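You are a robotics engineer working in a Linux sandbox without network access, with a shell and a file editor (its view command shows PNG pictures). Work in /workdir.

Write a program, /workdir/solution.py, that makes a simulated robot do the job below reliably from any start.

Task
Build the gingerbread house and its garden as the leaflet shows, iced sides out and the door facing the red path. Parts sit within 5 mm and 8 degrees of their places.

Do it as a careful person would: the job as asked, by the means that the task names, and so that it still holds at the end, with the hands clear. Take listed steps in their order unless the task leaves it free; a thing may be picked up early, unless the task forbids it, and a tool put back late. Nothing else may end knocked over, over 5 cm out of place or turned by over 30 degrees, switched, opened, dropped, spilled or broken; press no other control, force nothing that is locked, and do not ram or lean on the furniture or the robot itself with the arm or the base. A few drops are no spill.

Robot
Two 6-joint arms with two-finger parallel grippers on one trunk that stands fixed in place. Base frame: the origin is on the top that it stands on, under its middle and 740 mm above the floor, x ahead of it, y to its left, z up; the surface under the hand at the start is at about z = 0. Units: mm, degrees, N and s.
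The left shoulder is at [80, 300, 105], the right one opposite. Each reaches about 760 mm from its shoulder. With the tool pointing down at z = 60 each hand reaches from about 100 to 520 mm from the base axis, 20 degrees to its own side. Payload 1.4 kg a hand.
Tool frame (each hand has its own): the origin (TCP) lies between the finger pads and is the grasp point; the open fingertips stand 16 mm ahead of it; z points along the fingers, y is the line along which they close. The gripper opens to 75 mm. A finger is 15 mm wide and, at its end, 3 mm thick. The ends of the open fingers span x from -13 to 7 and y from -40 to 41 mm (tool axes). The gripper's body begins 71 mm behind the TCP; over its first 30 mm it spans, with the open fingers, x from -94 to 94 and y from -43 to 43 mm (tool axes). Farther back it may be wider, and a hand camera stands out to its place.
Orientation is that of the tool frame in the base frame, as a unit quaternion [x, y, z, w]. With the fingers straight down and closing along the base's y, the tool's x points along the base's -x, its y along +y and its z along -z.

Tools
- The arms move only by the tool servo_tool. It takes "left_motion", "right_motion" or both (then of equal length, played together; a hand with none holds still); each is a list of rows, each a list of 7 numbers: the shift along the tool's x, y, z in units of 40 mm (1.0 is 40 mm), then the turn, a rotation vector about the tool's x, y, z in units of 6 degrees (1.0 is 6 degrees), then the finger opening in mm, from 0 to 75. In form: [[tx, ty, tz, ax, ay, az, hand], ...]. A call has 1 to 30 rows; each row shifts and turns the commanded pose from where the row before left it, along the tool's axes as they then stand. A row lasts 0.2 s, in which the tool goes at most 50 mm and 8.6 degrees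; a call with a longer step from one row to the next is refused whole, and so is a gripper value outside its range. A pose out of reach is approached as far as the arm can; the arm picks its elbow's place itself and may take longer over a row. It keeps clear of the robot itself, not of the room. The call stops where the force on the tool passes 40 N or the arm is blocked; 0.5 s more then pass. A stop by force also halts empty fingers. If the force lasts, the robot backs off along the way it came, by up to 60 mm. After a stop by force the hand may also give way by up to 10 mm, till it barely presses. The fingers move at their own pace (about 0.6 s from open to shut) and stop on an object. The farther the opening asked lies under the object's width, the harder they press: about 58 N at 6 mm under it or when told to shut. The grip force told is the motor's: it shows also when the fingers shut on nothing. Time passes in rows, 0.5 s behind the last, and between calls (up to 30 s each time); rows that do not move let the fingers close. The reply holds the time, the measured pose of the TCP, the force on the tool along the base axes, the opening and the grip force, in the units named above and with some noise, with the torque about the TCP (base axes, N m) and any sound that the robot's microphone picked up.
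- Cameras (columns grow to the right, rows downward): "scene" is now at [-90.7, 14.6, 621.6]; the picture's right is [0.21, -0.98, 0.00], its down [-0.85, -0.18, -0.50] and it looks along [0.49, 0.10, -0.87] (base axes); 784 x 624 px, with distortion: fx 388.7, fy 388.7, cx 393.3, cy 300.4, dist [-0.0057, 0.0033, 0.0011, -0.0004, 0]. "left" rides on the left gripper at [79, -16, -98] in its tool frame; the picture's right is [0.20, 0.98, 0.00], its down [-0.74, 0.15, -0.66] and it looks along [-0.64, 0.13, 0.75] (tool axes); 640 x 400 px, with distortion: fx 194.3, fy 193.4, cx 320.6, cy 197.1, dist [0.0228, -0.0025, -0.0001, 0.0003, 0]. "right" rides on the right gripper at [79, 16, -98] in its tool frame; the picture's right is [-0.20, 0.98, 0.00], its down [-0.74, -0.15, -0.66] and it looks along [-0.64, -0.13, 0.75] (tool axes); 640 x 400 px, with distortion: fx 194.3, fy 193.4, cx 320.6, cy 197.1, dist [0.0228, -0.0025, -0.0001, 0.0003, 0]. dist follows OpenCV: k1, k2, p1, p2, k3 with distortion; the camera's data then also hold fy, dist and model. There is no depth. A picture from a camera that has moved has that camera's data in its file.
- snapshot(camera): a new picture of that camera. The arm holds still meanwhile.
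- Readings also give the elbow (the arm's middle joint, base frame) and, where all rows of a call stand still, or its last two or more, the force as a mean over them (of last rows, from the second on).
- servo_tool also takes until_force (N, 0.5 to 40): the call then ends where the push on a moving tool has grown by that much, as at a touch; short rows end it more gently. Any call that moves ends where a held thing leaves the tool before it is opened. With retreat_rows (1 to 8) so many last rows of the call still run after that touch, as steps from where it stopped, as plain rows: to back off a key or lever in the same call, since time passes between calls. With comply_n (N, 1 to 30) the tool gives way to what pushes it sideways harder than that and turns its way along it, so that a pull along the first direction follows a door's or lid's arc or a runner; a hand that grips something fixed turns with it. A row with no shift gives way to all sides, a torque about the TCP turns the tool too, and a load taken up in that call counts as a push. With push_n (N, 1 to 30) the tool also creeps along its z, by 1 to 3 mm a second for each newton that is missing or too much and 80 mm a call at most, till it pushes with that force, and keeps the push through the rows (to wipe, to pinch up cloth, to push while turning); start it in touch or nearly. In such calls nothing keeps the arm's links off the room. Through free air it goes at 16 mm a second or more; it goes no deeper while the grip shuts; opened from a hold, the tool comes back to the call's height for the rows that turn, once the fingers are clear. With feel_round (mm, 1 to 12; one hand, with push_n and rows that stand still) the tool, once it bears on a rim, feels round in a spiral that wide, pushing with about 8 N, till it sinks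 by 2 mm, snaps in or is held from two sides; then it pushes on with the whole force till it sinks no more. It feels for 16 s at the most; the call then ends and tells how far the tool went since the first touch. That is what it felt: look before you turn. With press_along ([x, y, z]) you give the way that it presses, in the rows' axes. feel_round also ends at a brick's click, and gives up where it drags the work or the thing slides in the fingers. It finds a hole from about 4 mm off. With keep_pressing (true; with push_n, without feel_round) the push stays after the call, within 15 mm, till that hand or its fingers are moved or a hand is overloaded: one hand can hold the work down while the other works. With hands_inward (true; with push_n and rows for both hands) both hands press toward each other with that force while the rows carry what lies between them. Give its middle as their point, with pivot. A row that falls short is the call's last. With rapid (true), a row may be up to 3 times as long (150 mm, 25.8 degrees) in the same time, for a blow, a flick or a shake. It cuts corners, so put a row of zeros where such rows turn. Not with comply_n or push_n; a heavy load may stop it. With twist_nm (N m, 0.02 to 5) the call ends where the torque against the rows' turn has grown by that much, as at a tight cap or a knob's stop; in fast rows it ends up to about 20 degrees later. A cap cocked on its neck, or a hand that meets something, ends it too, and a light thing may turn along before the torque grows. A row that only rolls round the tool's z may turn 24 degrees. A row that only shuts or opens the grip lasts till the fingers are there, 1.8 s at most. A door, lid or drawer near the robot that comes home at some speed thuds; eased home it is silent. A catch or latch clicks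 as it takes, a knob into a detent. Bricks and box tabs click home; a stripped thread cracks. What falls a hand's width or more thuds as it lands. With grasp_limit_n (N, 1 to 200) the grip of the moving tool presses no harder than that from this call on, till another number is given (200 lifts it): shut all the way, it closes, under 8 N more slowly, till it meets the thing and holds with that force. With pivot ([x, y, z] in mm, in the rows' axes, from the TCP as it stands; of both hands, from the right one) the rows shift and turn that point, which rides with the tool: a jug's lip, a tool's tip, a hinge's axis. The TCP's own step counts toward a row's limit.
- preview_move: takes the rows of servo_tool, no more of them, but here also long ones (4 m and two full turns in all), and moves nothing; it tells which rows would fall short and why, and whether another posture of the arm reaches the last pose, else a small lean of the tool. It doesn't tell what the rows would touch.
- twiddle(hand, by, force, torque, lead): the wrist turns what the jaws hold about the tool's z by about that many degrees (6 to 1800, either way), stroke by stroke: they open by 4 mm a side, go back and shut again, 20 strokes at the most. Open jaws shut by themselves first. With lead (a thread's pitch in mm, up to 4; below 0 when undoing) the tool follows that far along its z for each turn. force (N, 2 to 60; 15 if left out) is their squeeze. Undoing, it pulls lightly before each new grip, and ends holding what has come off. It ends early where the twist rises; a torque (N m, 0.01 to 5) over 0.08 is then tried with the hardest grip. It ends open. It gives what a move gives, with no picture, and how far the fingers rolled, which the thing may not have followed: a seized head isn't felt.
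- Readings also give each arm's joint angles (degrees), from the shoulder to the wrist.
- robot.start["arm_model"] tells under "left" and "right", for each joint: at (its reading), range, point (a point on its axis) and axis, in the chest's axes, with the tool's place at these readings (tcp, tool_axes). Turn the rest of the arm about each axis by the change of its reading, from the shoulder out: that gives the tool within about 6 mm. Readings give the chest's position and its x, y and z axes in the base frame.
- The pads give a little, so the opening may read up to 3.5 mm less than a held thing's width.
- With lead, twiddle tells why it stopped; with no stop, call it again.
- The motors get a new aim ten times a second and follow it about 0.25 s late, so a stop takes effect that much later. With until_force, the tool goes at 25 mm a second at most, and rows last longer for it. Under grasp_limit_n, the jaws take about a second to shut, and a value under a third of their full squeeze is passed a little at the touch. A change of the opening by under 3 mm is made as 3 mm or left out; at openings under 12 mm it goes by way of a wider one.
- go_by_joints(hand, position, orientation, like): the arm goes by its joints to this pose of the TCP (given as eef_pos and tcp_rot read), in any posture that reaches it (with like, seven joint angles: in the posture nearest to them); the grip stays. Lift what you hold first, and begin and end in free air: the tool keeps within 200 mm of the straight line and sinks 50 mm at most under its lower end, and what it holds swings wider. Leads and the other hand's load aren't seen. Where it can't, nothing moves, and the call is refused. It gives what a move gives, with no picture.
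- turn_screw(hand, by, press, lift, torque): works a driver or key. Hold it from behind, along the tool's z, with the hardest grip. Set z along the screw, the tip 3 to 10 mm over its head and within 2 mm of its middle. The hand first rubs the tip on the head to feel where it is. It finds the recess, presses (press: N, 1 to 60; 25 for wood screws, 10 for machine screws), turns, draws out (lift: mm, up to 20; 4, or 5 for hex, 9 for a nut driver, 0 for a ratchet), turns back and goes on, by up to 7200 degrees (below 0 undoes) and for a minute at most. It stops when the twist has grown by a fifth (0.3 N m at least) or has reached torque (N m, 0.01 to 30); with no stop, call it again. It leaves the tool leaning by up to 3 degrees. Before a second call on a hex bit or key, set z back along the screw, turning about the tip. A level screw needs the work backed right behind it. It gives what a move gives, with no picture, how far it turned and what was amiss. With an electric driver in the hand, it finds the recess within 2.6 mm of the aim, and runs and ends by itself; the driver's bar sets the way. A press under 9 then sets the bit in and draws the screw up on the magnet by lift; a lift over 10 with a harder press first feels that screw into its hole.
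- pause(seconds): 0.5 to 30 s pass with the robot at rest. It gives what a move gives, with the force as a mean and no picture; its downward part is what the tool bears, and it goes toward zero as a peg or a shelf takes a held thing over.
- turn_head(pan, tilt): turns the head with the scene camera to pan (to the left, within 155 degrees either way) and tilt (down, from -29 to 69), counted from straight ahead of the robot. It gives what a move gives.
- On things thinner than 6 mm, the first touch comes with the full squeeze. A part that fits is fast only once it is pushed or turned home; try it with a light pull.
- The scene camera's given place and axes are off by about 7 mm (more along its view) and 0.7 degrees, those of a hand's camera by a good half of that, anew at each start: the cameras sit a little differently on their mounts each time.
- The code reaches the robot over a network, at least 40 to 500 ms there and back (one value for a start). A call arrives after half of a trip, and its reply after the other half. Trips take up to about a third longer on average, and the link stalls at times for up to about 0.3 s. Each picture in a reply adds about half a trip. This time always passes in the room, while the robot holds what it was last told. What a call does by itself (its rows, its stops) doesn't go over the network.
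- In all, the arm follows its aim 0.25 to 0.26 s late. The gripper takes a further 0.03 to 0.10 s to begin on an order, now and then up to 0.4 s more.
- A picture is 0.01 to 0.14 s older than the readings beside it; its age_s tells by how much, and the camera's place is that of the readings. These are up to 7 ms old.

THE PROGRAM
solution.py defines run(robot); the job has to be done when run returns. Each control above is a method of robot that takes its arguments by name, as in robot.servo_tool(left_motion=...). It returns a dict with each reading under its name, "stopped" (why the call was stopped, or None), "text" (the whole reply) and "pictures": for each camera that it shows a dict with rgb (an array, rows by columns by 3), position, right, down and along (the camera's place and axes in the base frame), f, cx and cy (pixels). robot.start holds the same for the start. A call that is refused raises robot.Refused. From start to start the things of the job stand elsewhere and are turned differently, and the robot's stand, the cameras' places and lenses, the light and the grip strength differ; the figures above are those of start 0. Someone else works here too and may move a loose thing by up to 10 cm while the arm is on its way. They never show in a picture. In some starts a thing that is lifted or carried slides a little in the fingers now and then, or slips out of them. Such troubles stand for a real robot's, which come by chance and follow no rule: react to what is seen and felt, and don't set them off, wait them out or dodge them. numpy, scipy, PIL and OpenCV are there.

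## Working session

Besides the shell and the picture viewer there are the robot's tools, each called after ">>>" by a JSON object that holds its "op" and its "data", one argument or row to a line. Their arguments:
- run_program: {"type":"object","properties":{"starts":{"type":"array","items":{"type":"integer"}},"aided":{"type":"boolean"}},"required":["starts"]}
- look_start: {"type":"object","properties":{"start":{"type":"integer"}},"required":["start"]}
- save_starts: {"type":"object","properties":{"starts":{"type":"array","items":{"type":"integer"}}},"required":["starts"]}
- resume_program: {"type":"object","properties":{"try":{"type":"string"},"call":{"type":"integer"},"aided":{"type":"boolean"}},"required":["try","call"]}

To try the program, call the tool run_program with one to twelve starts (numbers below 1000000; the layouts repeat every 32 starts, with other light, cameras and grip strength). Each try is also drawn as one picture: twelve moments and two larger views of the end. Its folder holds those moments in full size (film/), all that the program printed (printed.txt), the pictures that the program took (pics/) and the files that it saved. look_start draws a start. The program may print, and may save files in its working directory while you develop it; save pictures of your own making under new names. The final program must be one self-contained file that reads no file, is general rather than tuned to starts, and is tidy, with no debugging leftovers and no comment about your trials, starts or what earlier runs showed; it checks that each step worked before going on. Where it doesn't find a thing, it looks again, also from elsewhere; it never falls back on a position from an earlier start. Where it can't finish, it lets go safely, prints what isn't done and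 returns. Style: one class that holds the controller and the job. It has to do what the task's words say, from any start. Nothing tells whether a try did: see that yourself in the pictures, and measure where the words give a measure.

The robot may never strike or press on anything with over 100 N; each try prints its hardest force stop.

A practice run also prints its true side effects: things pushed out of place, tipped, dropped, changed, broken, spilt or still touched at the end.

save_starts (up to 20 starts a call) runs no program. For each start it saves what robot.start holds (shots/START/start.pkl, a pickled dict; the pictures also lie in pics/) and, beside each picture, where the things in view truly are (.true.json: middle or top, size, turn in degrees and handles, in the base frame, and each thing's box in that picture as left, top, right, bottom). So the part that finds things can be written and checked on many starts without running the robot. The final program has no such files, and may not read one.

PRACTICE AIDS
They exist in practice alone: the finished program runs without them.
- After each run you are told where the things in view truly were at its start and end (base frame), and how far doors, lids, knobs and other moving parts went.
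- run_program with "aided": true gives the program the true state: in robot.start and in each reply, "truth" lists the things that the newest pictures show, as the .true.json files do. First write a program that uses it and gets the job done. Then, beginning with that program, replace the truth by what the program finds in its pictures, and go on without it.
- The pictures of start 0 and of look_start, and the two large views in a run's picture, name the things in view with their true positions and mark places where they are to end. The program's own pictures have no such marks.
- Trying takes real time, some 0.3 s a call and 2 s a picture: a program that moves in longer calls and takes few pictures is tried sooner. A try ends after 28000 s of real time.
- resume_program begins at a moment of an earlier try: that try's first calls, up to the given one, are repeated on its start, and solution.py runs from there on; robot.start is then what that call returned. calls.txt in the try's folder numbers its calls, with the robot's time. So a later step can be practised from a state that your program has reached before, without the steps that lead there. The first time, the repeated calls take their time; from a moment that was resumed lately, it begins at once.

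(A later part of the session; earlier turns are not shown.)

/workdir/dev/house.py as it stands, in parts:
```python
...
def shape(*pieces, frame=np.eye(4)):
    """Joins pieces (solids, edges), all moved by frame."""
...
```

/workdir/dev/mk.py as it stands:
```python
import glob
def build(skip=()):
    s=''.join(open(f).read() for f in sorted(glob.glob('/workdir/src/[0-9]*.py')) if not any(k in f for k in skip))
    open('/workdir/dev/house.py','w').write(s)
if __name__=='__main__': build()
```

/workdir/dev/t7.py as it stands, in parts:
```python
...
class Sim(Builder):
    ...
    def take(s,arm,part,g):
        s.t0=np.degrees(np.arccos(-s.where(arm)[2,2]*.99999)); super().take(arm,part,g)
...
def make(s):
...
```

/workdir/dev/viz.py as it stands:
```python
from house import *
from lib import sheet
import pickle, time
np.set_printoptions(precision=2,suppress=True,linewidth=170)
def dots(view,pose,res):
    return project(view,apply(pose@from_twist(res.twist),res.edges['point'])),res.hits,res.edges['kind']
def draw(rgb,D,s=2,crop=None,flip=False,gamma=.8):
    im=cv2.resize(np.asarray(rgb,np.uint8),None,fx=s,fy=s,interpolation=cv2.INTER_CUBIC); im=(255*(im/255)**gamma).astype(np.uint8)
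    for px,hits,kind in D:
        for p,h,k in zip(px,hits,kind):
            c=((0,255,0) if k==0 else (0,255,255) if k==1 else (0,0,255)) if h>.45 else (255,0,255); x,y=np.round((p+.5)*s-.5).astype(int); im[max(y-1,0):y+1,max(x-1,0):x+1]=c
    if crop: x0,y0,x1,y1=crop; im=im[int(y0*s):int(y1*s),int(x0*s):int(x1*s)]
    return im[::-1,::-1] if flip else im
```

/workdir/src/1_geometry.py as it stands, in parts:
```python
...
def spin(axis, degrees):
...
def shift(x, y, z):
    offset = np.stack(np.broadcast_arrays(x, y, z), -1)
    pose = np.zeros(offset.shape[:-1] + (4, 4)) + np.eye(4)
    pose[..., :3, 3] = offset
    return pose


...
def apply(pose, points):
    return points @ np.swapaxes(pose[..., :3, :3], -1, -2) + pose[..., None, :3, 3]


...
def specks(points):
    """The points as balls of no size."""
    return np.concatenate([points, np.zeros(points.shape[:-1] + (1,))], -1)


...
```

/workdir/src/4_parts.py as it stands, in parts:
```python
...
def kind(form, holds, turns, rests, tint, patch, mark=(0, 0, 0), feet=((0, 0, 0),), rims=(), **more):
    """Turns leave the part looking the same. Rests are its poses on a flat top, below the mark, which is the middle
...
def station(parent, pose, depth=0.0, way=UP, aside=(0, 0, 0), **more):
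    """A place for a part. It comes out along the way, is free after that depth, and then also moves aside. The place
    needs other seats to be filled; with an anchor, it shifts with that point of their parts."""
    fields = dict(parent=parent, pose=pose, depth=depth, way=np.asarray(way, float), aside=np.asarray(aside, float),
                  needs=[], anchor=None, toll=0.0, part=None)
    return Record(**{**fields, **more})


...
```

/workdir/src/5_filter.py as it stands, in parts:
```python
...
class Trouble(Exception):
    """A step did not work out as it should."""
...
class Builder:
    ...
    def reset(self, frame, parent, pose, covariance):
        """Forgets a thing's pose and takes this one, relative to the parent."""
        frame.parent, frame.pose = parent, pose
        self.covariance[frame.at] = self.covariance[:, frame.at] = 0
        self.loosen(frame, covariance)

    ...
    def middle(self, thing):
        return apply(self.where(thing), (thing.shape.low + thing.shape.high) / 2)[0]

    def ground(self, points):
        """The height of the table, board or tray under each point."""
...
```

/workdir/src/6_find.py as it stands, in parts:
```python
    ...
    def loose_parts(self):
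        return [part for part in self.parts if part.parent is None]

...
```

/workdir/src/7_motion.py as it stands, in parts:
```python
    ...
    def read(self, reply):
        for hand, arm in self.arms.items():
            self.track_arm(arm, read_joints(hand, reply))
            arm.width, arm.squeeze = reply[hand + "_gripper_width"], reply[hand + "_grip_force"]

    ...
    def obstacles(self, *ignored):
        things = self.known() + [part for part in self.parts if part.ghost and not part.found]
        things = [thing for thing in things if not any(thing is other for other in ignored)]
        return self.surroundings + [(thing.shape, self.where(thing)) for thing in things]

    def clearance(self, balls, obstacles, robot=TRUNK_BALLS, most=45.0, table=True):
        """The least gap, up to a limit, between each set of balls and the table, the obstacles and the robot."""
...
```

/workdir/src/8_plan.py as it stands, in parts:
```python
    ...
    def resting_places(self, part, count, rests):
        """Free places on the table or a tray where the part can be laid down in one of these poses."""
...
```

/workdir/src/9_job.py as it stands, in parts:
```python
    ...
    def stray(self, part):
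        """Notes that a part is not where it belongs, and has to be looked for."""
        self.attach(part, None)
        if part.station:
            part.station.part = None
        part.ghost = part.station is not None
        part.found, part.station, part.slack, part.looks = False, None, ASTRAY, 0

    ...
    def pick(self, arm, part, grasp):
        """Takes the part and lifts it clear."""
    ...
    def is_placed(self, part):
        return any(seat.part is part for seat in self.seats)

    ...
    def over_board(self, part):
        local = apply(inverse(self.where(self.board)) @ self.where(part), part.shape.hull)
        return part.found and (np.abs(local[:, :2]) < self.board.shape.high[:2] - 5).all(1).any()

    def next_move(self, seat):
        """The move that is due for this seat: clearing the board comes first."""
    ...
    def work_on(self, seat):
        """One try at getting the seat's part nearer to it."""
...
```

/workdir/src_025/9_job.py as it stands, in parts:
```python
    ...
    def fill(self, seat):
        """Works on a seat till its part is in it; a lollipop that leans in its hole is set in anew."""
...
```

```bash
cd /workdir; cat src/8_*.py; cat dev/t7.py; cat dev/spy.py
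```

```text
    # ------------------------------------------------------------ choosing grasps and stations

    def at_station(self, place, height=0.0):
        """A part's pose at the station, or that far along the way out of it."""
        offset = place.way * height + place.aside * max(0.0, height - place.depth - 2)
        for seat in place.needs if place.anchor is not None else ():
            moved = apply(seat.part.pose, place.anchor) - apply(seat.pose, place.anchor)
            offset = offset + moved[0] * [1, 1, 0] / len(place.needs)
        return self.where(place.parent) @ shift(*offset) @ place.pose

    def is_ready(self, place):
        return all(seat.part for seat in place.needs)

    def is_clear(self, part, place):
        """Whether no other loose part lies where this one is to stand."""
        loose = [(other.shape, self.where(other)) for other in self.loose_parts() if other.found and other is not part]
        return self.clearance(specks(apply(self.at_station(place), part.shape.hull))[None], loose, table=False)[0] > 1

    def departure(self, part):
        """The station that a part is at, as it truly stands or lies there, or is held out by the other hand."""
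        if self.is_held(part):
            return station(part, np.eye(4), 1.0)
        origin, world = part.station or station(None, None), self.where(part)
        axes = world[:3, :3].T @ self.where(origin.parent)[:3, :3]
        level = np.degrees(np.arctan2(world[2, 1], world[2, 0])) if len(part.kind.turns) > 2 else 0
        return station(part, spin("z", level), origin.depth, axes @ origin.way, axes @ origin.aside)

    def withdrawn(self, arm, part, place, tools):
        """Where the open hand comes from and goes to, for these tool poses on the part at the station: with the
        fingertips clear of the part, and tilted between its jaws as far as the joints need it."""
        pose = self.at_station(place)
        way = self.where(place.parent)[:3, :3] @ place.way
        rise = (apply(pose, part.shape.hull) @ way).max() - tools[..., :3, 3] @ way + 28
        options = np.array([shift(*np.multiply.outer(way, rise)) @ tools @ spin("y", tilt) for tilt in (0, 12, -12, 25, -25)])
        rooms = np.minimum(self.room(arm, options), 9)
        return np.take_along_axis(options, rooms.argmax(0)[None, ..., None, None], 0)[0]

    def room(self, arm, tools):
        return joint_room(solve_joints(arm.side, tools) - self.joint_error(arm, JOINT_MIDDLE))

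    def grasp_costs(self, arm, part, place, holds):
        """How awkward each grasp (columns) is with the part in each of its turns (rows) at the station."""
        holds_at = part.kind.turns[:, None] @ np.array([grasp.pose for grasp in holds])
        tools = self.at_station(place) @ holds_at
        usable = (tools[..., 2, 2] < -0.3) & (np.abs(tools[..., 2, 1]) < (0.8 if place.depth else 0.42))
        usable[usable] = self.room(arm, tools[usable]) > LEAST_ROOM
        tools, widths = tools[usable], np.broadcast_to([grasp.width for grasp in holds], usable.shape)[usable]
        stages = np.array([tools, self.at_station(place, place.depth + HOVER) @ holds_at[usable],
                           self.withdrawn(arm, part, place, tools)])
        room = self.room(arm, stages).min(0)
        gaps = np.where(room > LEAST_ROOM, 8.0, LEAST_GAP)
        itself = [] if arm.held is part else [(part.shape, self.at_station(place))]
        giving = self.other(arm).held is part and place.parent is part
        robot = np.vstack([TRUNK_BALLS, self.arm_balls(self.other(arm))]) if giving else TRUNK_BALLS
        for width, (stage, also) in itertools.product(np.unique(widths), zip(stages, (itself, [], []))):
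            hand = hand_balls(arm.side, min(width + part.spare, 75))
            hand[:, 3] += 0.03 * length(hand[:, :3] - 16 * UP)
            chosen = (gaps > LEAST_GAP) & (widths == width)
            if chosen.any():
                joints = solve_joints(arm.side, stage[chosen])
                balls = np.concatenate([carried(stage[chosen], hand), link_balls(arm.side, joints)[:, 7:]], 1)
                gaps[chosen] = np.min([gaps[chosen], (self.self_gap(arm, joints, False) + 2 - part.berth) / 3,
                                       self.clearance(balls, self.obstacles(part) + also, robot, most=8.0)], 0)
        reach = length(tools[:, :2, 3] - [60, 300 * arm.side])
        awkward = 10 / np.maximum(gaps, 1) + 12 * np.maximum(1 - gaps, 0) + 14 / np.maximum(room - 1, 0.1)
        awkward += (reach / 520) ** 4 + 2 * (1 + tools[:, 2, 2])
        costs = np.full(usable.shape, np.inf)
        costs[usable] = np.where(gaps > LEAST_GAP, awkward, np.inf)
        seating = place.depth and place.parent is not part
        return costs + [grasp.cost + (grasp.unfit if seating else 0) for grasp in holds]

    def resting_places(self, part, count, rests):
        """Free places on the table or a tray where the part can be laid down in one of these poses."""
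        hull, board = part.shape.hull[::3], self.where(self.board)
        spots = np.c_[self.random.uniform(90, 420, 1500), self.random.uniform(-330, 480, 1500), np.zeros(1500)]
        spots[:, 2] = self.ground(spots)
        rests = np.array(rests)[self.random.integers(len(rests), size=1500)]
        poses = shift(*spots.T) @ spin("z", self.random.uniform(0, 360, 1500)) @ rests
        points = apply(poses, hull)
        wider = points + 10 * unit((points - spots[:, None]) * [1, 1, 0])
        good = (self.ground(wider) == spots[:, 2:]).all(1) & (spots[:, 2] != board[2, 3])
        good &= spots[:, 1] < self.where(self.trays["rack"])[1, 3] + 130
        poses, points = poses[good], points[good]
        gaps = self.clearance(specks(points), self.obstacles(part, *self.tops), table=False)
        chosen = np.flatnonzero(gaps > 14)[:count]
        return [station(None, poses[k], toll=6 + 60 / gaps[k] + 2 * (poses[k, 2, 3] > TRAY_TOP)) for k in chosen]

    def lodgings(self, part, seat):
        """Other empty seats and slots that the part can stand in for a while."""
        forms = LODGINGS.get(part.name, (part.name,))
        seats = [other for other in self.seats + self.slots if other is not seat and other.form in forms
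                 and not other.part and self.is_ready(other)]
        turns = FLIPS if len(part.kind.turns) == 1 else FLIPS[:1]
        return [Record(**{**vars(other), "pose": other.pose @ turn, "toll": 9.0})
                for other in seats if self.is_clear(part, other) for turn in turns]

    def varied(self, part, costs):
        """Costs with more chance in them the more often the part has given trouble."""
        return costs + self.random.exponential(4 * part.setbacks + 1e-6, costs.shape)

    def choose_rim(self, part):
        """The arm and grasp that lift a fallen plate best."""
        arms, rims, place = list(self.arms.values()), part.kind.rims, self.departure(part)
        for part.spare in (ROOMY, SNUG):
            costs = self.varied(part, np.array([self.grasp_costs(arm, part, place, rims)[0] for arm in arms]))
            if np.isfinite(costs).any():
                arm, grasp = np.unravel_index(np.argmin(costs), costs.shape)
                return arms[arm], rims[grasp]
        raise Trouble(f"no way to lift the {part.name}")

    def choose_meeting(self, arm, part):
        """Joint readings at which the other hand can best take the plate from this one."""
        taker, holds, now, costs = self.other(arm), part.kind.grasps, arm.joints, []
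        poses = shift(*self.random.uniform((230, -130, 180), (430, 130, 320), (9000, 3)).T)
        poses[:, :3, :3] = Rotation.from_quat(self.random.normal(size=(len(poses), 4))).as_matrix()
        takes = poses @ shift(0, 0, 50) @ FLIPS[:, None] @ POINT_DOWN
        good = (poses[:, 2, 2] > 0.5) & (self.room(arm, self.tool_for(arm, poses)) > 14) & (self.room(taker, takes).max(0) > 14)
        joints = solve_joints(arm.side, self.tool_for(arm, poses[good])) - self.joint_error(arm, JOINT_MIDDLE)
        joints = joints[self.arm_clearance(arm, joints) > 30][:16] if len(joints) else joints
        for arm.joints in joints:
            costs.append(-np.exp(-self.grasp_costs(taker, part, self.departure(part), holds) / 3).sum())
        arm.joints = now
        if not any(costs):
            raise Trouble(f"no way to hand the {part.name} over")
        return joints[np.argmin(costs)]

    def plan(self, part, seat, direct=True):
        """The best next move for the part, with the jaws opened wide unless there is too little room for that."""
        plans = []
        for part.spare in (ROOMY, SNUG):
            plans.append(self.weigh_moves(part, seat, direct))
            if plans[-1].cost < 24:
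                break
        best = min(plans, key=lambda plan: plan.cost + 4 * (plan.spare == SNUG))
        if not np.isfinite(best.cost):
            raise Trouble(f"no way to take the {part.name} to its place")
        part.spare = best.spare
        self.attach(part, part.parent, best.turn)
        return best

    def weigh_moves(self, part, seat, direct):
        """The arm, grasp and stations for the next move of the part toward its seat, with as few regrasps as will do.
        The stations come with the cost that is still to go from there."""
        holds, arms = part.kind.grasps, list(self.arms.values())

        def costs_at(place):
            return np.concatenate([self.grasp_costs(arm, part, place, holds) for arm in arms], 1)

        origin = self.departure(part)
        taking = self.varied(part, costs_at(origin)) + np.repeat([np.inf if arm.held else 0 for arm in arms], len(holds))
        places, costs = [seat], [costs_at(seat).min(0) + (0 if self.is_clear(part, seat) else np.inf)]
        if not direct or (taking.min(0) + costs[0]).min() > 17:
            standing = part.name != "roof" and len(part.kind.turns) <= 2
            places += self.lodgings(part, seat) if standing else self.resting_places(part, 50, part.kind.rests)
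            costs += [costs_at(place).min(0) for place in places[1:]]
        costs, to_go = np.array(costs), np.r_[0, np.full(len(places) - 1, np.inf)]
        for _ in range(3):
            holding = (costs + to_go[:, None]).min(0)
            to_go[1:] = (costs[1:] + holding).min(1) + [place.toll for place in places[1:]]
        if not direct:
            to_go = np.r_[np.inf, np.minimum(to_go[1:], 99)]
        totals = taking + (costs + to_go[:, None]).min(0)
        turn, choice = np.unravel_index(np.argmin(totals), totals.shape)
        order = np.argsort(np.minimum(costs[:, choice], 1e3) + to_go)[:8]
        return Record(arm=arms[choice // len(holds)], grasp=holds[choice % len(holds)], cost=totals.min(), spare=part.spare,
                      options=[(places[k], to_go[k]) for k in order], turn=origin.pose @ part.kind.turns[turn])

import mk; mk.build()
from viz import *
import json,sys,traceback,os,re
L=pickle.load(open('layouts.pkl','rb'))
class Fake:
    def __init__(s,st): s.start=st; s.rows=0; s.calls=0
class Sim(Builder):
    def play(s,arm,path,**k):
        P=tool_pose(arm.side,np.vstack([arm.command,path])); S=inverse(P[:-1])@P[1:]
        assert length(S[:,:3,3]).max()<50 and Rotation.from_matrix(S[:,:3,:3]).magnitude().max()<8.6*DEGREE,(length(S[:,:3,3]).max(),Rotation.from_matrix(S[:,:3,:3]).magnitude().max()/DEGREE)
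        arm.parked=False; arm.command=arm.joints=path[-1]; s.robot.rows+=len(path); s.robot.calls+=1
        arm.width=arm.opening if arm.opening>4 else s.gw; arm.squeeze=15
    def permitted(s,arm,path): return s.self_gap(arm,path).min()>-3
    def dismiss(s,a): a.witness=False
    def face(s,*a,**k): return False
    def route(s,arm,goal,berth):
        s.dbg=(arm.command.round(),goal.round(),s.arm_clearance(arm,np.array([arm.command,goal])),arm.held and arm.held.name); r=super().route(arm,goal,berth); s.dbg=''; return r
    def look(s,*a): return True
    def inspect(s,p): pass
    def review(s): pass
    def watch(s,*a): return [True]
    def note_setback(s,part,e): part.setbacks+=1; part.berth+=7*isinstance(e,Hemmed); s.line+='\n  !%s %s\n'%(e,getattr(s,'dbg','')); s.dbg=''; s.nerr+=1
    def plan(s,part,seat,direct=True):
        t=time.time(); r=super().plan(part,seat,direct); s.gw=r.grasp.width; s.info=(r.arm.name[0] if r.spare>10 else r.arm.name[0].upper(),r.cost,time.time()-t); return r
    def take(s,arm,part,g):
        s.t0=np.degrees(np.arccos(-s.where(arm)[2,2]*.99999)); super().take(arm,part,g)
    def release(s,arm,part,place):
        s.line+='%s:%s%.0f(%.0f>%.0f)%s '%(part.name.replace(' ','')[:7],*s.info[:2],s.t0,np.degrees(np.arccos(-s.where(arm)[2,2]*.99999)),'' if any(place is x for x in s.seats) else '~'+getattr(place,'name','T')[:7]); s.pt+=s.info[2]
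        super().release(arm,part,place)
def make(s):
    st=pickle.load(open(f'../shots/{s}/start.pkl','rb')); b=Sim(Fake(st)); T=L[s]; b.line=''; b.pt=0; b.nerr=0
    def flat(W,z): return shift(W[0,3],W[1,3],z)@spin('z',to_twist(W)[5]/DEGREE)
    for t,(n,W,f) in zip(b.tops,T): b.reset(t,None,flat(W,18 if n=='board' else 16),ON_TABLE); t.found=True
    for p in b.parts: p.found=p.parent is not None
    b.surroundings=[(SHAPES[form],b.where(b.trays['tray'])@pose) for form,pose in SURROUNDINGS.items()]
    for (n,W,f),p in zip(T[-5:],b.parts[-5:]):
        if not f: W=b.resting_places(p,1,p.kind.rests)[0].pose
        for _ in range(30):
            H=apply(W,p.shape.hull); G=b.ground(H)
            if 'roof' in n or G.min()==G.max(): break
            W=shift(*unit((H[G==G.min()].mean(0)-H[G==G.max()].mean(0))*[1,1,0]))@W
        H=apply(W,p.shape.hull); W=shift(0,0,-(H[:,2]-b.ground(H)).min())@W
        b.reset(p,None,W,ON_TABLE); p.found=True
    for a in b.arms.values(): b.glide(a,shift(-15,0,45)@b.where(a)@spin('y',-15))
    return b
if __name__=='__main__':
  for s in map(int,sys.argv[1:]):
    b=make(s); t0=time.time()
    for seat in b.seats:
        seat.tries=14
        try: b.fill(seat)
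        except Trouble as e:
            b.line+='\n  !!%s: %s %s\n'%(seat.name,e,getattr(b,'dbg',''))
            p=[p for p in b.parts if p.name==seat.form and not b.is_placed(p)][0]
            for a in b.arms.values(): p=a.held or p; a.held=None; a.command=a.joints=PARK*[a.side,1,1,1,1,1]
            b.reset(p,b.board,seat.pose,IN_SLOT); seat.part=p; p.station=seat
    if os.environ.get('Q'): b.line=' '.join(w for w in re.sub(r'\(array.*','',b.line).replace('\n','').split(' ') if not re.match(r'\w+:[lrLR](\d|1\d|2[0-4])\([^~]*$',w)); b.line=re.sub(r'(![^!:]*?)(\s*\1)+',r'\1 xN',re.sub(' +',' ',b.line)); b.line=re.sub(r'\(\d+>\d+\)','',b.line); print(s,b.line,[x.name for x in b.seats if not x.part],'%.0fs'%(time.time()-t0),flush=True); continue
    print(s,b.line,'\n  rows',b.robot.rows,'calls',b.robot.calls,'time %.0f plan %.0f'%(time.time()-t0,b.pt),flush=True)
"""Dev wrapper: logs calls, pictures and filter states."""
import os, sys, time, pickle, io, json, traceback, gzip
sys.path.insert(0,'/workdir/dev')
import house
from house import *
np.set_printoptions(precision=1,suppress=True,linewidth=200)
SHARED={}
for n,s in SHAPES.items(): SHARED['S'+n]=s
for n,k in KINDS.items(): SHARED['K'+n]=k
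IDS={id(v):k for k,v in SHARED.items()}
class P(pickle.Pickler):
    def persistent_id(s,o): return IDS.get(id(o))
class U(pickle.Unpickler):
    def persistent_load(s,k): return SHARED[k]
def dump(o,path):
    with gzip.open(path,'wb',compresslevel=1) as f: P(f).dump(o)
def load(path):
    with gzip.open(path,'rb') as f: return U(f).load()
def state(b): return {k:v for k,v in vars(b).items() if k not in('robot','dir','log')}
def restore(path,cls=Builder):
    b=cls.__new__(cls); vars(b).update(load(path))
    for a in b.arms.values():
        if not hasattr(a,'grasp'): a.grasp=Record(width=getattr(a,'span',6),girth=getattr(a,'span',6),unfit=0,cost=0)
    for a in b.arms.values(): vars(a).setdefault('witness',False); vars(a).setdefault('squeeze',15.)
    for x in b.seats+b.slots+[p.station for p in b.parts if p.station]:
        if hasattr(x,'anchors'):
            x.needs=[a for a,_ in x.anchors]; x.anchor=np.array(x.anchors[0][1],float) if x.anchors and x.form!='roof' else None; x.tries=14; del x.anchors
    for p in b.parts:
        vars(p).setdefault('berth',0.); vars(p).setdefault('ghost',False); vars(p).setdefault('spare',16.)
    return b
class Abort(Exception): pass
class Spy:
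    limit=2000
    def __init__(s,robot,d): s.r=robot; s.n=0; s.d=d; s.start=robot.start; s.Refused=robot.Refused; s.t=robot.start.get('t',0); s.truth=None; s.f=open(d+'/calls.pkl','wb'); s.last=None
    def __getattr__(s,name):
        f=getattr(s.r,name)
        def call(**k):
            r=f(**k); s.n+=1; s.t=r.get('t',s.t); s.truth=r.get('truth') or s.truth
            if name not in('snapshot','preview_move'): s.last=r
            if s.n>s.limit: raise Abort()
            pickle.dump((s.n,name,k,{a:v for a,v in r.items() if a not in('pictures',)}),s.f); s.f.flush()
            if name=='snapshot': dump(r['pictures'][k['camera']],'%s/p%04d.gz'%(s.d,s.n))
            if 'sound' in r.get('text','') or 'thud' in r.get('text','') or 'crack' in r.get('text',''): print(s.n,'TEXT',[l for l in r['text'].split('\n') if 'sound' in l or 'thud' in l or 'crack' in l])
            return r
        return call
def tw(T):
    t=to_twist(T); return np.r_[t[:3],t[3:]/DEGREE]
class Dev(Builder):
    def say(s,*a):
        line=' '.join(map(str,('%d t%.0f'%(s.robot.n,s.robot.t),)+a)); s.log.write(line+'\n'); s.log.flush()
    def note(s,*a):
        s.log.write(' '.join(map(str,('   %d'%s.robot.n,)+a))+'\n'); s.log.flush()
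    def take_view(s,camera):
        dump(state(s),'%s/s%04d.gz'%(s.dir,s.robot.n+1)); return super().take_view(camera)
    def observe(s,view,thing):
        a=s.where(thing); c=s.where(view.camera); s._q=[]; r=super().observe(view,thing)
        d=tw(inverse(inverse(c)@a)@inverse(s.where(view.camera))@s.where(thing))
        s.note('see',view.camera.name,thing.name,r,s._q,'d',d,'sd',np.sqrt(np.diag(s.doubt(thing,view.camera)))/np.r_[1,1,1,[DEGREE]*3]); return r
    def fit(s,view,thing,slack=0.0):
        r=super().fit(view,thing,slack)
        if r and hasattr(s,'_q') and len(s._q)<3: s._q.append('n%d q%.2f e%.0f b%s'%(len(r.edges),r.quality,r.evidence,','.join('%.0f'%x for x in r.faults)))
        return r
    def play(s,arm,path,**k):
        try: return super().play(arm,path,**k)
        finally:
            r=s.robot.last; e=tool_pose(arm.side,arm.joints)[:3,3]-tool_pose(arm.side,arm.command)[:3,3]
            s.note('play',sys._getframe(1).f_code.co_name,sys._getframe(2).f_code.co_name,arm.name,len(path),'at',s.where(arm)[:3,3],'lag',e,'F',np.array(r[arm.name+'_force']),'w',arm.width,'f%.0f'%arm.squeeze,r['stopped'] or '')
    def plan(s,part,seat,*a,**k):
        t=time.time(); r=super().plan(part,seat,*a,**k); s.say('plan',part.name,r.arm.name,'cost %.1f spare %d'%(r.cost,r.spare),'%.1fs'%(time.time()-t)); return r
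    def move_part(s,part,*a,**k):
        dump(state(s),'%s/m%04d.gz'%(s.dir,s.robot.n)); s.say('MOVE',part.name,s.middle(part))
        return super().move_part(part,*a,**k)
    most=10
    def note_setback(s,part,e):
        s.say('TROUBLE',e); s.most-=1; part.setbacks+=1; part.berth+=10*isinstance(e,Hemmed)
        if s.most<0: raise Abort()
    def permitted(s,arm,path):
        r=super().permitted(arm,path)
        if not r: s.say('HEMMED',arm.name,'%.0f'%s.self_gap(arm,path).min())
        return r
    def has_gone(s,v,p):
        r=super().has_gone(v,p)
        if r: s.say('gone',p.name,s.middle(p))
        return r
    def scan(s,v,t,*a,**k):
        r=super().scan(v,t,*a,**k)
        if r: s.note('found',t.name,v.camera.name,s.middle(t))
        return r
    def heights_over(s,part,place):
        h=super().heights_over(part,place)
        s.note('height',h,'of %.0f'%place.depth,tw(inverse(s.at_station(place))@s.where(part))); return h
    def steer(s,*a,**k):
        try: return super().steer(*a,**k)
        except Turned: s.say('TURNED'); raise
    def check_house(s):
        s.say('CHECK'); dump(state(s),'%s/m%04d.gz'%(s.dir,s.robot.n)); super().check_house()
    def release(s,arm,part,place):
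        s.note('release',part.name,getattr(place,'name','table'),'err',tw(inverse(s.at_station(place))@s.where(part))); super().release(arm,part,place)
        s.say('PUT',part.name,'>',getattr(place,'name','table'),tw(inverse(s.at_station(place))@s.where(part)))
def go(robot,resume=None,cls=Dev,job=None):
    d='/workdir/logs/%s_%d'%(time.strftime('%d%H%M%S'),os.getpid()); os.makedirs(d); print('LOG',d); t0=time.time()
    spy=Spy(robot,d)
    if resume: b=restore(resume,cls); b.robot=spy; spy.n=int(resume[-7:-3])
    else: b=cls(spy)
    b.dir=d; b.log=open(d+'/log.txt','w')
    try: (job or (lambda b: b.run()))(b)
    except Exception: print(traceback.format_exc()[-300:]); b.log.write(traceback.format_exc())
    print('EMPTY',[x.name for x in b.seats if not x.part],'real %.0f'%(time.time()-t0))
    dump(state(b),d+'/end.gz'); b.say('END real %.0f cpu %.0f'%(time.time()-t0,time.process_time()))
```

```bash
cd /workdir; cat src/9_*.py
```

```text
    # ------------------------------------------------------------ handling a part

    def stray(self, part):
        """Notes that a part is not where it belongs, and has to be looked for."""
        self.attach(part, None)
        if part.station:
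            part.station.part = None
        part.ghost = part.station is not None
        part.found, part.station, part.slack, part.looks = False, None, ASTRAY, 0

    def lose(self, arm):
        part, arm.held, arm.opening, arm.trust = arm.held, None, 30.0, 0.0
        self.stray(part)
        raise Trouble(f"the {part.name} slipped out of the {arm.name} hand")

    def grip(self, arm, opening):
        arm.opening = opening
        self.play(arm, np.array([arm.command]), grasp_limit_n=GRIP_FORCE)

    def approach(self, arm, part, grasp, place):
        """Brings the open hand onto the part, correcting by pictures."""
        self.make_room(arm)
        arm.opening = min(grasp.width + part.spare, 75)
        for attempt in range(2):
            before, tool = self.middle(part), self.where(part) @ grasp.pose
            lifted = self.at_station(place, place.depth + HOVER) @ grasp.pose
            beyond = [self.aim(arm, pose) for pose in (tool, lifted)]
            self.travel(arm, self.aim(arm, self.withdrawn(arm, part, place, tool)), settle=True, beyond=beyond)
            missing = self.look(arm.camera, part) is False and not attempt and not self.is_held(part)
            if missing:
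                self.confirm(arm, part) if part.parent else self.inspect(part)
            if length(self.middle(part) - before) > (4 if missing else 12):
                raise Trouble(f"the {part.name} has moved")
            if not missing:
                break
        for attempt in range(2):
            if not attempt or mismatch(self.where(arm), self.where(part) @ grasp.pose)[0] > 0.9:
                if part.parent is None:
                    self.rest_on_ground(part)
                self.glide(arm, self.where(part) @ grasp.pose, free=False)
            if not attempt:
                self.look(arm.camera, part)

    def pick(self, arm, part, grasp):
        """Takes the part and lifts it clear."""
        place = self.departure(part)
        place.pose = np.eye(4)
        self.approach(arm, part, grasp, place)
        start = self.arm_pose(arm, arm.command)
        back = self.withdrawn(arm, part, place, start)
        free, high = (self.at_station(place, place.depth + h) @ inverse(self.where(part)) @ start for h in (3, HOVER))
        self.grip(arm, 0.0)
        if not (self.has_hold(arm) and -4.5 < arm.width - grasp.width < 2.5):
            self.grip(arm, min(grasp.width + part.spare, 75))
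            self.glide(arm, back)
            part.looks = 0
            raise Trouble(f"the fingers missed the {part.name}")
        self.take(arm, part, grasp)
        giver = self.other(arm)
        if giver.held is part:
            giver.held, giver.trust = None, 0.0
            self.grip(giver, min(giver.grasp.width + ROOMY, 75))
            self.glide(giver, self.arm_pose(giver, giver.command) @ shift(0, 0, -40))
        if place.aside.any():
            self.glide(arm, free, step=4, free=False)
        self.glide(arm, high, step=4)

    def take(self, arm, part, grasp):
        """Notes that the part is in the jaws, which have centred it."""
        if part.station and part.parent:
            self.loosen(part.parent, ON_TABLE)
        if part.station:
            part.station.part, part.station = None, None
        arm.held, arm.grasp, arm.trust = part, grasp, 0.0
        self.attach(part, arm.jaws)
        wobble, at_pads = spread(0, part.kind.wobble), shift(0, 0, -8) @ part.pose
        self.loosen(part, turned(spread((0.25, 1.5, 0.25), (2, 0.4, 2)) + wobble, at_pads))
        part.slack = turned(9 * IN_JAWS + 2 * wobble, at_pads)
        across = part.pose[1, :3]
        slopes = np.c_[np.tile(across, (len(grasp.pinch), 1)), np.cross(grasp.pinch, across)]
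        self.constrain(part, arm.jaws, slopes, apply(part.pose, grasp.pinch)[:, 1], 0.08)

    def tool_for(self, arm, pose):
        """The tool's pose that gives the held part this one."""
        return pose @ inverse(arm.jaws.pose @ arm.held.pose)

    def heights_over(self, part, place):
        """How far each of the part's feet is from the station, along the way out of it."""
        way, feet = self.where(place.parent)[:3, :3] @ place.way, part.kind.feet
        return (apply(self.where(part), feet) - apply(self.at_station(place), feet).mean(0)) @ way

    def hold_costs(self, arm, place):
        """The cost of each turn of the held part at the station, as it truly sits in the jaws."""
        hold = Record(**{**vars(arm.grasp), "pose": inverse(arm.jaws.pose @ arm.held.pose)})
        return self.grasp_costs(arm, arm.held, place, [hold])[:, 0]

    def choose_station(self, arm, part, options):
        """The number of the best option for the held part, whose axes are renamed to suit; None if none will do."""
        costs = np.array([self.hold_costs(arm, place) + to_go for place, to_go in options])
        if not np.isfinite(costs).any():
            return None
        choice, turn = np.unravel_index(np.argmin(costs), costs.shape)
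        self.attach(part, arm.jaws, inverse(part.kind.turns[turn]))
        return choice

    def steer(self, arm, place, pose, step=7.0, free=True):
        """Glides the held part to a pose near the station, unless the tool has no room to turn as that takes."""
        tool = self.tool_for(arm, pose)
        turn = mismatch(tool, arm.hover)[1]
        if turn > 10 or turn > 3 and np.isinf(self.hold_costs(arm, place)[0]):
            raise Turned
        self.glide(arm, tool, step, free)

    def carriers(self, place):
        return [place.parent] + [seat.part for seat in place.needs if place.anchor is not None]

    def watch(self, arm, *others):
        """Updates these things and the held part, which may have slid far in the fingers; also from the other hand
        if that is a witness. Tells what was seen of the first thing."""
        part, sights = arm.held, []
        for viewer in [arm] + [self.other(arm)] * self.other(arm).witness:
            view = self.take_view(viewer.camera)
            sights += [self.observe(view, thing) for thing in others if thing][:1]
            if self.observe(view, part) is False:
                result = self.fit(view, part, 9 * part.slack)
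                if result and result.quality > SEEN_WELL + 0.08:
                    self.accept(view, part, result)
        return sights

    def dismiss(self, arm):
        """Takes a witness back the way it came."""
        if arm.witness:
            arm.witness = False
            self.play(arm, arm.way_back)
            arm.parked = True

    def foot(self, part, pose):
        return apply(pose, part.kind.feet.mean(0))[0]

    def dip(self, arm, part, place):
        """The joint degrees and the shift of the part's foot for each mm that it rises out of the station when the
        shoulder alone turns. Friction then holds the other joints, so this way is exact."""
        twist = joint_twists(arm.side, arm.joints) @ SHOULDER
        speed = twist[:3] + np.cross(twist[3:], self.foot(part, self.where(part)))
        rate = speed @ self.where(place.parent)[:3, :3] @ place.way
        return SHOULDER / rate, speed / rate

    def line_up(self, arm, part, place, nudge, witnessed):
        """Poises the held part over the station, correcting by pictures."""
        way, sights, other = self.where(place.parent)[:3, :3] @ place.way, [], self.other(arm)
        for attempt in range(4):
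            if attempt == 1 and witnessed and not other.witness:
                other.witness = self.face(other, part, elevation=10)
            sights += self.watch(arm, *self.carriers(place))
            if attempt == 1 and sights and False in sights and True not in sights:
                before = self.middle(place.parent)
                self.review()
                if length(self.middle(place.parent) - before) > 6:
                    raise Trouble(f"the {place.parent.name} is not where it was")
            lead = self.dip(arm, part, place)[1] if part.kind.tight and place.depth else way
            goal = shift(*(lead - way) * (POISE + 1)) @ self.at_station(place, place.depth + POISE) @ shift(*nudge, 0)
            miss = self.foot(part, self.where(part)) - self.foot(part, goal)
            if attempt and length((miss - lead * (miss @ way)) @ goal[:3, :3] / part.kind.leeway) < 0.3 + 0.2 * attempt:
                break
            self.steer(arm, place, goal)

    def press_home(self, arm, part, place, nudge):
        """Lowers the poised part into the station, unless it is blocked at the mouth; tells whether it is home."""
        def press(height, offset, step):
            self.steer(arm, place, self.at_station(place, height) @ shift(*offset, 0), step, free=False)

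        def height():
            return self.heights_over(part, place).max()

        if place.depth and part.kind.tight:
            per_mm = self.dip(arm, part, place)[0]
            lowered = arm.command - per_mm * (self.heights_over(part, place).mean() - place.depth + 3) + SHOULDER * SHOULDER_LAG
            self.play(arm, np.linspace(arm.command, lowered, 6)[1:])
            press(place.depth - 6.5, nudge, 1.8)
            self.loosen(part, part.slack / 16)
            self.watch(arm, place.parent)
        elif place.depth:
            if place.aside.any():
                press(place.depth + 2, nudge, 3)
            press(place.depth - 8, nudge, 1.8)
        if place.depth and height() > place.depth - 2.2:
            press(place.depth - 7, nudge, 1.8)
            around = self.at_station(place, place.depth - 7) @ shift(*(SPIRAL + nudge).T, 0)
            self.settle(arm, np.array([self.aim(arm, self.tool_for(arm, pose)) for pose in around]), 0.85, free=False)
            if height() > place.depth - 2.2:
                return False
        for _ in range(3):
            press(-1, (0, 0), 2 + place.depth / 20)
            self.watch(arm, place.parent)
            if not place.depth or height() > 4 or self.lean(part, place) < 1.5:
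                break
        return height() < (4 if place.depth else 10)

    def insert(self, arm, part, place):
        """Brings the held part home at the station, trying a little to each side where it does not go in."""
        self.make_room(arm)
        arm.hover, home = (self.tool_for(arm, self.at_station(place, h)) for h in (place.depth + HOVER, 0))
        self.travel(arm, self.aim(arm, arm.hover), settle=True, beyond=[self.aim(arm, home)])
        try:
            for attempt, nudge in enumerate(part.kind.nudges if place.depth else NUDGES[:2]):
                self.line_up(arm, part, place, nudge, witnessed=place.depth and (attempt or part.kind.tight))
                if self.press_home(arm, part, place, nudge):
                    return self.dismiss(self.other(arm))
                if place.parent:
                    self.loosen(place.parent, ON_TABLE / 4)
                self.steer(arm, place, self.at_station(place, place.depth + POISE), 4)
                self.loosen(part, part.slack / 16)
                if attempt % 4 == 3:
                    self.dismiss(self.other(arm))
            raise Trouble(f"the {part.name} does not go in")
        except Trouble:
            self.dismiss(self.other(arm))
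            self.glide(arm, arm.hover)
            raise

    def lodge(self, part, place):
        """Notes that the part sits at the station, with the play that it has there."""
        at_foot = shift(*-part.kind.feet.mean(0))
        play = spread(0.8, 3.5) if len(part.kind.turns) > 2 else IN_SLOT
        self.reset(part, place.parent, inverse(self.where(place.parent)) @ self.at_station(place), turned(play, at_foot))
        part.station, place.part, part.slack = place, part, turned(LOOSE_IN_SEAT, at_foot)

    def release(self, arm, part, place):
        """Lets go of the part, first with the jaws close enough to keep it from tipping; draws back and checks that
        it stays."""
        back = self.withdrawn(arm, part, place, self.arm_pose(arm, arm.command))
        if place.parent:
            self.lodge(part, place)
        else:
            self.attach(part, None)
            self.loosen(part, ASTRAY / 2)
            part.station, place.part, part.slack = place, part, ASTRAY
        arm.held, arm.trust, part.looks = None, 0.0, 0
        for opening in (max(arm.grasp.width + 4, 12.5), arm.grasp.width + part.spare - 1):
            self.grip(arm, min(opening, 75))
        self.glide(arm, back)
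        if place.parent:
            self.confirm(arm, part)

    def lean(self, part, place):
        """By how many degrees the part's z axis is off the station's."""
        cosines = part.kind.turns[:, 2, 2] * (self.where(part)[:3, 2] @ self.at_station(place)[:3, 2])
        return np.degrees(np.arccos(min(cosines.max(), 1)))

    def sits_well(self, part, place):
        """Whether the part is estimated to be at the station."""
        pose, target = self.where(part), self.at_station(place)
        offset = cdist(apply(pose, part.kind.feet), apply(target, part.kind.feet)).min(1).max()
        if len(part.kind.turns) > 2:
            return offset < 4.5 and self.lean(part, place) < 12
        return offset < 4.5 and min(mismatch(pose @ turn, target)[1] for turn in part.kind.turns) < 8

    def confirm(self, arm, part):
        """Checks by pictures, if need be from other sides, that the part stands at its station."""
        sights = []
        for attempt in range(4):
            if attempt and not self.face(arm, part):
                break
            sights.append(self.look(arm.camera, part.parent, part))
            if sights[-1] and self.sits_well(part, part.station):
                return
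        if len(sights) - sights.count(None) > 1:
            self.stray(part)
            part.found = sights.count(True) > 1
            raise Trouble(f"the {part.name} does not sit in its place")

    def put_down(self, arm, part, options):
        """Sets the held part down at the best station that works; failing all, anywhere as it is held."""
        for _ in range(9):
            choice = self.choose_station(arm, part, options) if options else None
            if choice is None:
                held = self.where(part) * [1, 1, 1, 0] + shift(0, 0, 0) * [0, 0, 0, 1]
                rests = [shift(0, 0, -apply(held, part.shape.hull)[:, 2].min()) @ held]
                options = [(place, toll) for rests, toll in ((part.kind.rests, 0), (rests, 50))
                           for place in self.resting_places(part, 30, rests)]
                continue
            place, to_go = options.pop(choice)
            try:
                self.insert(arm, part, place)
            except Turned:
                options.append((place, to_go + 5))
            except Trouble as trouble:
                if not arm.held:
                    raise
                self.note_setback(part, trouble)
                self.review()
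            else:
                return self.release(arm, part, place)
        raise Trouble(f"cannot put the {part.name} down")

    def lift(self, arm, part, grasp):
        """Picks the part, and looks how it sits in the jaws."""
        try:
            self.pick(arm, part, grasp)
        except Trouble as trouble:
            if not arm.held:
                raise
            self.note_setback(part, trouble)
        self.watch(arm)

    def hand_over(self, part, seat, direct):
        """Lifts a fallen plate by its edges and lets the other hand take it by its faces; returns that hand's plan."""
        giver, grasp = self.choose_rim(part)
        self.lift(giver, part, grasp)
        for _ in range(4):
            try:
                self.make_room(giver)
                self.travel(giver, self.choose_meeting(giver, part), settle=True)
                self.watch(giver)
                plan = self.plan(part, seat, direct)
                self.lift(plan.arm, part, plan.grasp)
                return plan
            except Trouble as trouble:
                if not giver.held:
                    raise
                self.note_setback(part, trouble)
        self.put_down(giver, part, [])
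        raise Trouble(f"cannot hand the {part.name} over")

    def move_part(self, part, seat, direct=True):
        """One pick and place that brings the part to its seat, or nearer to it."""
        if part.parent is None:
            self.inspect(part)
            if direct and self.sits_well(part, seat):
                return self.lodge(part, seat)
        origin = part.station or station(None, self.where(part))
        if part.kind.rims and abs(self.where(part)[2, 1]) > 0.75:
            plan = self.hand_over(part, seat, direct)
        else:
            plan = self.plan(part, seat, direct)
            self.lift(plan.arm, part, plan.grasp)
        self.put_down(plan.arm, part, plan.options + [(origin, 200)])

    def let_go(self, arm):
        """Lowers the held part till it touches something, and leaves it there."""
        for _ in range(12):
            hull = specks(apply(self.where(arm.held), arm.held.shape.hull))
            drop = self.clearance(hull[None], self.obstacles(arm.held))[0]
            if min(drop, self.arm_clearance(arm, arm.command[None])[0]) < 2:
                break
            with contextlib.suppress(Trouble):
                self.glide(arm, shift(0, 0, -min(drop, 20)) @ self.arm_pose(arm, arm.command))
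        part, arm.held = arm.held, None
        if part:
            self.stray(part)
        self.grip(arm, min(arm.width + 14, 75))

    # ------------------------------------------------------------ the job

    def note_setback(self, part, trouble):
        print("Trying again:", trouble)
        part.setbacks += 1
        part.berth += 10 * isinstance(trouble, Hemmed)

    def is_placed(self, part):
        return any(seat.part is part for seat in self.seats)

    def is_covered(self, part):
        return any(other.part is part for seat in self.seats if seat.part and seat.form == "roof" for other in seat.needs)

    def over_board(self, part):
        local = apply(inverse(self.where(self.board)) @ self.where(part), part.shape.hull)
        return part.found and (np.abs(local[:, :2]) < self.board.shape.high[:2] - 5).all(1).any()

    def next_move(self, seat):
        """The move that is due for this seat: clearing the board comes first."""
        if seat.part:
            return seat.part, seat, True
        spare = [part for part in self.parts if part.name == seat.form and not self.is_placed(part)]
        part = max(spare, key=lambda part: (-part.setbacks // 3, part.parent is self.board or self.over_board(part),
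                                            self.middle(part)[1]))
        for other in sorted(self.loose_parts(), key=lambda other: other.found):
            if other is not part and other.setbacks < 4 and (self.over_board(other) or not other.found):
                goal = [goal for goal in self.seats if goal.form == other.name][-1]
                return other, station(self.board, goal.pose, goal.depth, goal.way), False
        return part, seat, True

    def work_on(self, seat):
        """One try at getting the seat's part nearer to it."""
        seat.tries -= 1
        self.review()
        part, goal, direct = self.next_move(seat)
        try:
            for other in seat.needs if part.setbacks else ():
                if not self.is_covered(other.part):
                    self.confirm(self.nearer_arm(self.middle(other.part)), other.part)
            if part.found:
                self.move_part(part, goal, direct)
            else:
                self.search([part])
        except Trouble as trouble:
            self.note_setback(part, trouble)
            self.empty_hands()
            if part.setbacks > 8:
                seat.tries = 0

    def straighten_lollipops(self):
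        """Once both lollipops are in, looks at them from more sides, and sets in anew one that leans in its hole."""
        seats = [seat for seat in self.seats if "lollipop" in seat.form]
        while all(seat.part for seat in seats):
            for seat in seats:
                self.loosen(seat.part, seat.part.slack / 2)
            for seat in seats:
                arm = self.nearer_arm(self.middle(seat.part))
                for _ in range(3):
                    if np.diag(self.doubt(seat.part, self.board))[3:5].max() > DEGREE ** 2 and self.face(arm, seat.part):
                        self.look(arm.camera, self.board, *(other.part for other in seats))
            leaning = [seat for seat in seats if seat.retouches and self.lean(seat.part, seat) > 4]
            if not leaning:
                break
            leaning[0].retouches -= 1
            self.work_on(leaning[0])

    def empty_hands(self):
        for arm in self.arms.values():
            if arm.held:
                self.let_go(arm)

    def check_house(self):
        """Looks the work over from all round; a part that is not in its seat any more goes back on the list."""
        doubtful = [seat.part for seat in self.seats if seat.part and not self.is_covered(seat.part)]
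        while doubtful:
            part = doubtful.pop()
            arm = self.nearer_arm(self.middle(part))
            try:
                if self.face(arm, part, 160):
                    view = self.take_view(arm.camera)
                    self.observe(view, self.board)
                    doubtful = [other for other in doubtful if not (self.observe(view, other) and self.sits_well(other, other.station))]
                    self.confirm(arm, part)
            except Trouble as trouble:
                self.note_setback(part, trouble)

    def build(self):
        self.survey()
        for _ in range(3):
            for seat in self.seats:
                seat.tries = 14
            while due := [seat for seat in self.seats if not seat.part and seat.tries > 0 and self.is_ready(seat)]:
                self.work_on(due[0])
                if "lollipop" in due[0].form:
                    self.straighten_lollipops()
            self.check_house()
            if all(seat.part for seat in self.seats):
                break
            for part in self.parts:
                part.setbacks, part.berth = min(part.setbacks, 2), 0.0

    def run(self):
        """Does the job; whatever comes of it, ends with the hands empty and out of the way."""
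        steps = [self.build, self.empty_hands] + [functools.partial(self.park, arm) for arm in self.arms.values()]
        for step in steps:
            try:
                step()
            except (Trouble, self.robot.Refused) as trouble:
                print("Giving up:", trouble)
        missing = [seat.name for seat in self.seats if not seat.part]
        print("Not in place: " + ", ".join(missing) if missing else "The house and its garden are built.")


def run(robot):
    Builder(robot).run()
```

```bash
cd /workdir/dev
python - <<'E'
import re
s=open('t7.py').read()
s=s.replace("arm.width=arm.opening if arm.opening>4 else s.gw; arm.squeeze=15","arm.width=arm.opening if arm.opening>4 else arm.gw; arm.squeeze=15")
s=s.replace("s.gw=r.grasp.width; ","")
s=s.replace("    def take(s,arm,part,g):","    def pick(s,arm,part,g): arm.gw=g.width; super().pick(arm,part,g)\n    def take(s,arm,part,g):")
s=s.replace("part.berth+=7*","part.berth+=10*")
s=s.replace("""        try: b.fill(seat)
""","""        try:
            while not seat.part and seat.tries>0: b.work_on(seat)
            if not seat.part: raise Trouble('gave up')
""")
open('t7.py','w').write(s)
E
cat par.sh; time Q=1 ./par.sh t7.py "0" "4"
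```

```text
#!/bin/bash
# par.sh script "args1" "args2"
export OMP_NUM_THREADS=1 OPENBLAS_NUM_THREADS=1
cd /workdir/dev; (python $1 $2 > a.txt 2>&1 &  sleep 1; python $1 $3 > b.txt 2>&1; wait); cat a.txt b.txt
0 roof:L25~T wall:l20~back ga orangel:r27~T uppertr:r26~right u  [] 32s
4 wall:l19~front g backgab:l24~front g orangel:r29  [] 31s
real	0m32.796s
user	0m58.512s
sys	0m0.944s
```

```bash
cd /workdir/dev; cat > t8.py <<'E'
from t7 import *
# flat plates at random places: args seeds
def drop(b,p,rng,where):
    for _ in range(3000):
        c=b.middle(where)
        x,y=c[:2]+rng.uniform(-1,1,2)*(130,170)
        W=shift(x,y,0)@spin('z',rng.uniform(0,360))@p.kind.rests[rng.integers(2)]
        H=apply(W,p.shape.hull); G=b.ground(H)
        if G.min()!=G.max() : continue
        W=shift(0,0,G.max())@W
        if b.clearance(specks(apply(W,p.shape.hull))[None],b.obstacles(p,*b.tops),table=False)[0]>2: return W
for seed in map(int,sys.argv[1:]):
    rng=np.random.default_rng(seed); s=seed%16
    b=make(s); t0=time.time()
    plates=[k for k,x in enumerate(b.seats) if KINDS[x.form].rims]
    k=plates[seed%len(plates)]
    for p in b.loose_parts():
        if b.over_board(p): b.reset(p,None,b.resting_places(p,1,p.kind.rests)[0].pose,ON_TABLE)
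    for seat in b.seats[:k]:
        p=[p for p in b.parts if p.name==seat.form and not b.is_placed(p)][0]
        if p.station: p.station.part=None
        b.reset(p,b.board,seat.pose,IN_SLOT); seat.part=p; p.station=seat
    seat=b.seats[k]; seat.tries=14
    p=b.next_move(seat)[0]
    W=drop(b,p,rng,[b.board,p.parent][rng.integers(2)])
    b.stray(p); b.reset(p,None,W,ON_TABLE); p.found=True; p.ghost=False
    nm=b.next_move; b.next_move=lambda seat:(p,seat,True)
    while not seat.part and seat.tries>8: b.work_on(seat)
    print(seed,seat.name,W[:3,3].round(),'icing up' if W[2,1]<0 else 'down','OK' if seat.part else 'FAIL',re.sub(r'\s+',' ',re.sub(r'\(array.*','',b.line))[:400],'%.0fs'%(time.time()-t0),flush=True)
E
time ./par.sh t8.py "$(seq 0 2 21)" "$(seq 1 2 21)"
```

```text
0 left wall [354. 474.  19.] icing up FAIL  !no way to lift the wall !no way to lift the wall !no way to lift the wall !no way to lift the wall !no way to lift the wall !no way to lift the wall  0s
2 back gable [367. 240.  19.] down FAIL  !the right arm would meet the robot !the right arm would meet the robot !the right arm would meet the robot !the right arm would meet the robot backgab:r9(14>14)~T !cannot hand the back gable over !the left arm would meet the robot !the left arm would meet the robot !no way to hand the back gable over !no way to hand the back gable over !cannot put the back gable down  13s
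4 left lower tree half [ 280. -412.   19.] down OK lowertr:l6(58>20)  1s
6 left upper tree half [466. 193.   3.] icing up FAIL  !the right arm would meet the robot !the right arm would meet the robot !the right arm would meet the robot !the right arm would meet the robot uppertr:r34(0>0)~T !cannot hand the upper tree over !no way to hand the upper tree over !no way to hand the upper tree over !no way to hand the upper tree over !no way to hand the upper tree over uppertr:r34(26>26)~T !cannot hand the upper tree over  10s
8 left fence [ 473. -199.   19.] down OK fence:l6(38>25)  1s
10 gingerbread man [ 282. -113.   19.] icing up OK man:r23(63>5)~T man:r9(45>45)  2s
12 right wall [345. 468.  19.] icing up OK wall:r21(70>25)~front g wall:l4(20>20)  2s
Traceback (most recent call last):
  File "/workdir/dev/t8.py", line 28, in <module>
    while not seat.part and seat.tries>8: b.work_on(seat)
                                          ~~~~~~~~~^^^^^^
  File "/workdir/dev/house.py", line 2251, in work_on
    self.move_part(part, goal, direct)
    ~~~~~~~~~~~~~~^^^^^^^^^^^^^^^^^^^^
  File "/workdir/dev/house.py", line 2187, in move_part
    if direct and self.sits_well(part, seat):
                  ~~~~~~~~~~~~~~^^^^^^^^^^^^
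  File "/workdir/dev/house.py", line 2110, in sits_well
    pose, target = self.where(part), self.at_station(place)
                   ~~~~~~~~~~^^^^^^
  File "/workdir/dev/house.py", line 1064, in where
    return self.where(frame.parent) @ frame.pose
           ~~~~~~~~~~~~~~~~~~~~~~~~~^~~~~~~~~~~~
ValueError: matmul: Input operand 1 does not have enough dimensions (has 0, gufunc core with signature (n?,k),(k,m?)->(n?,m?) requires 1)
1 right wall [332. 118.  21.] down FAIL  !the right arm would meet the robot !no way to take the wall to its place !no way to take the wall to its place !the right arm would meet the robot wall:R37(14>14)~T !cannot hand the wall over !no way to take the wall to its place !the right arm would meet the robot !the right arm would meet the robot !the right arm would meet the robot wall:R63(15>14)~T !cannot hand the wall over  12s
3 front gable [388. 448.  19.] down FAIL  !no way to take the front gable to its place !no way to take the front gable to its place !no way to take the front gable to its place !the right arm would meet the robot frontga:R23(14>14)~T !cannot hand the front gable over !the right arm would meet the robot !the right arm would meet the robot !no way to take the front gable to its place !the right arm would meet the robot frontga:r15(25>26)~T 11s
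Traceback (most recent call last):
  File "/workdir/dev/t8.py", line 28, in <module>
    while not seat.part and seat.tries>8: b.work_on(seat)
                                          ~~~~~~~~~^^^^^^
  File "/workdir/dev/house.py", line 2251, in work_on
    self.move_part(part, goal, direct)
    ~~~~~~~~~~~~~~^^^^^^^^^^^^^^^^^^^^
  File "/workdir/dev/house.py", line 2191, in move_part
    plan = self.hand_over(part, seat, direct)
  File "/workdir/dev/house.py", line 2180, in hand_over
    self.put_down(giver, part, [])
    ~~~~~~~~~~~~~^^^^^^^^^^^^^^^^^
  File "/workdir/dev/house.py", line 2151, in put_down
    return self.release(arm, part, place)
           ~~~~~~~~~~~~^^^^^^^^^^^^^^^^^^
  File "/workdir/dev/t7.py", line 29, in release
    s.line+='%s:%s%.0f(%.0f>%.0f)%s '%(part.name.replace(' ','')[:7],*s.info[:2],s.t0,np.degrees(np.arccos(-s.where(arm)[2,2]*.99999)),'' if any(place is x for x in s.seats) else '~'+getattr(place,'name','T')[:7]); s.pt+=s.info[2]
                                                                      ^^^^^^
AttributeError: 'Sim' object has no attribute 'info'
real	0m30.906s
user	0m54.845s
sys	0m0.229s
```

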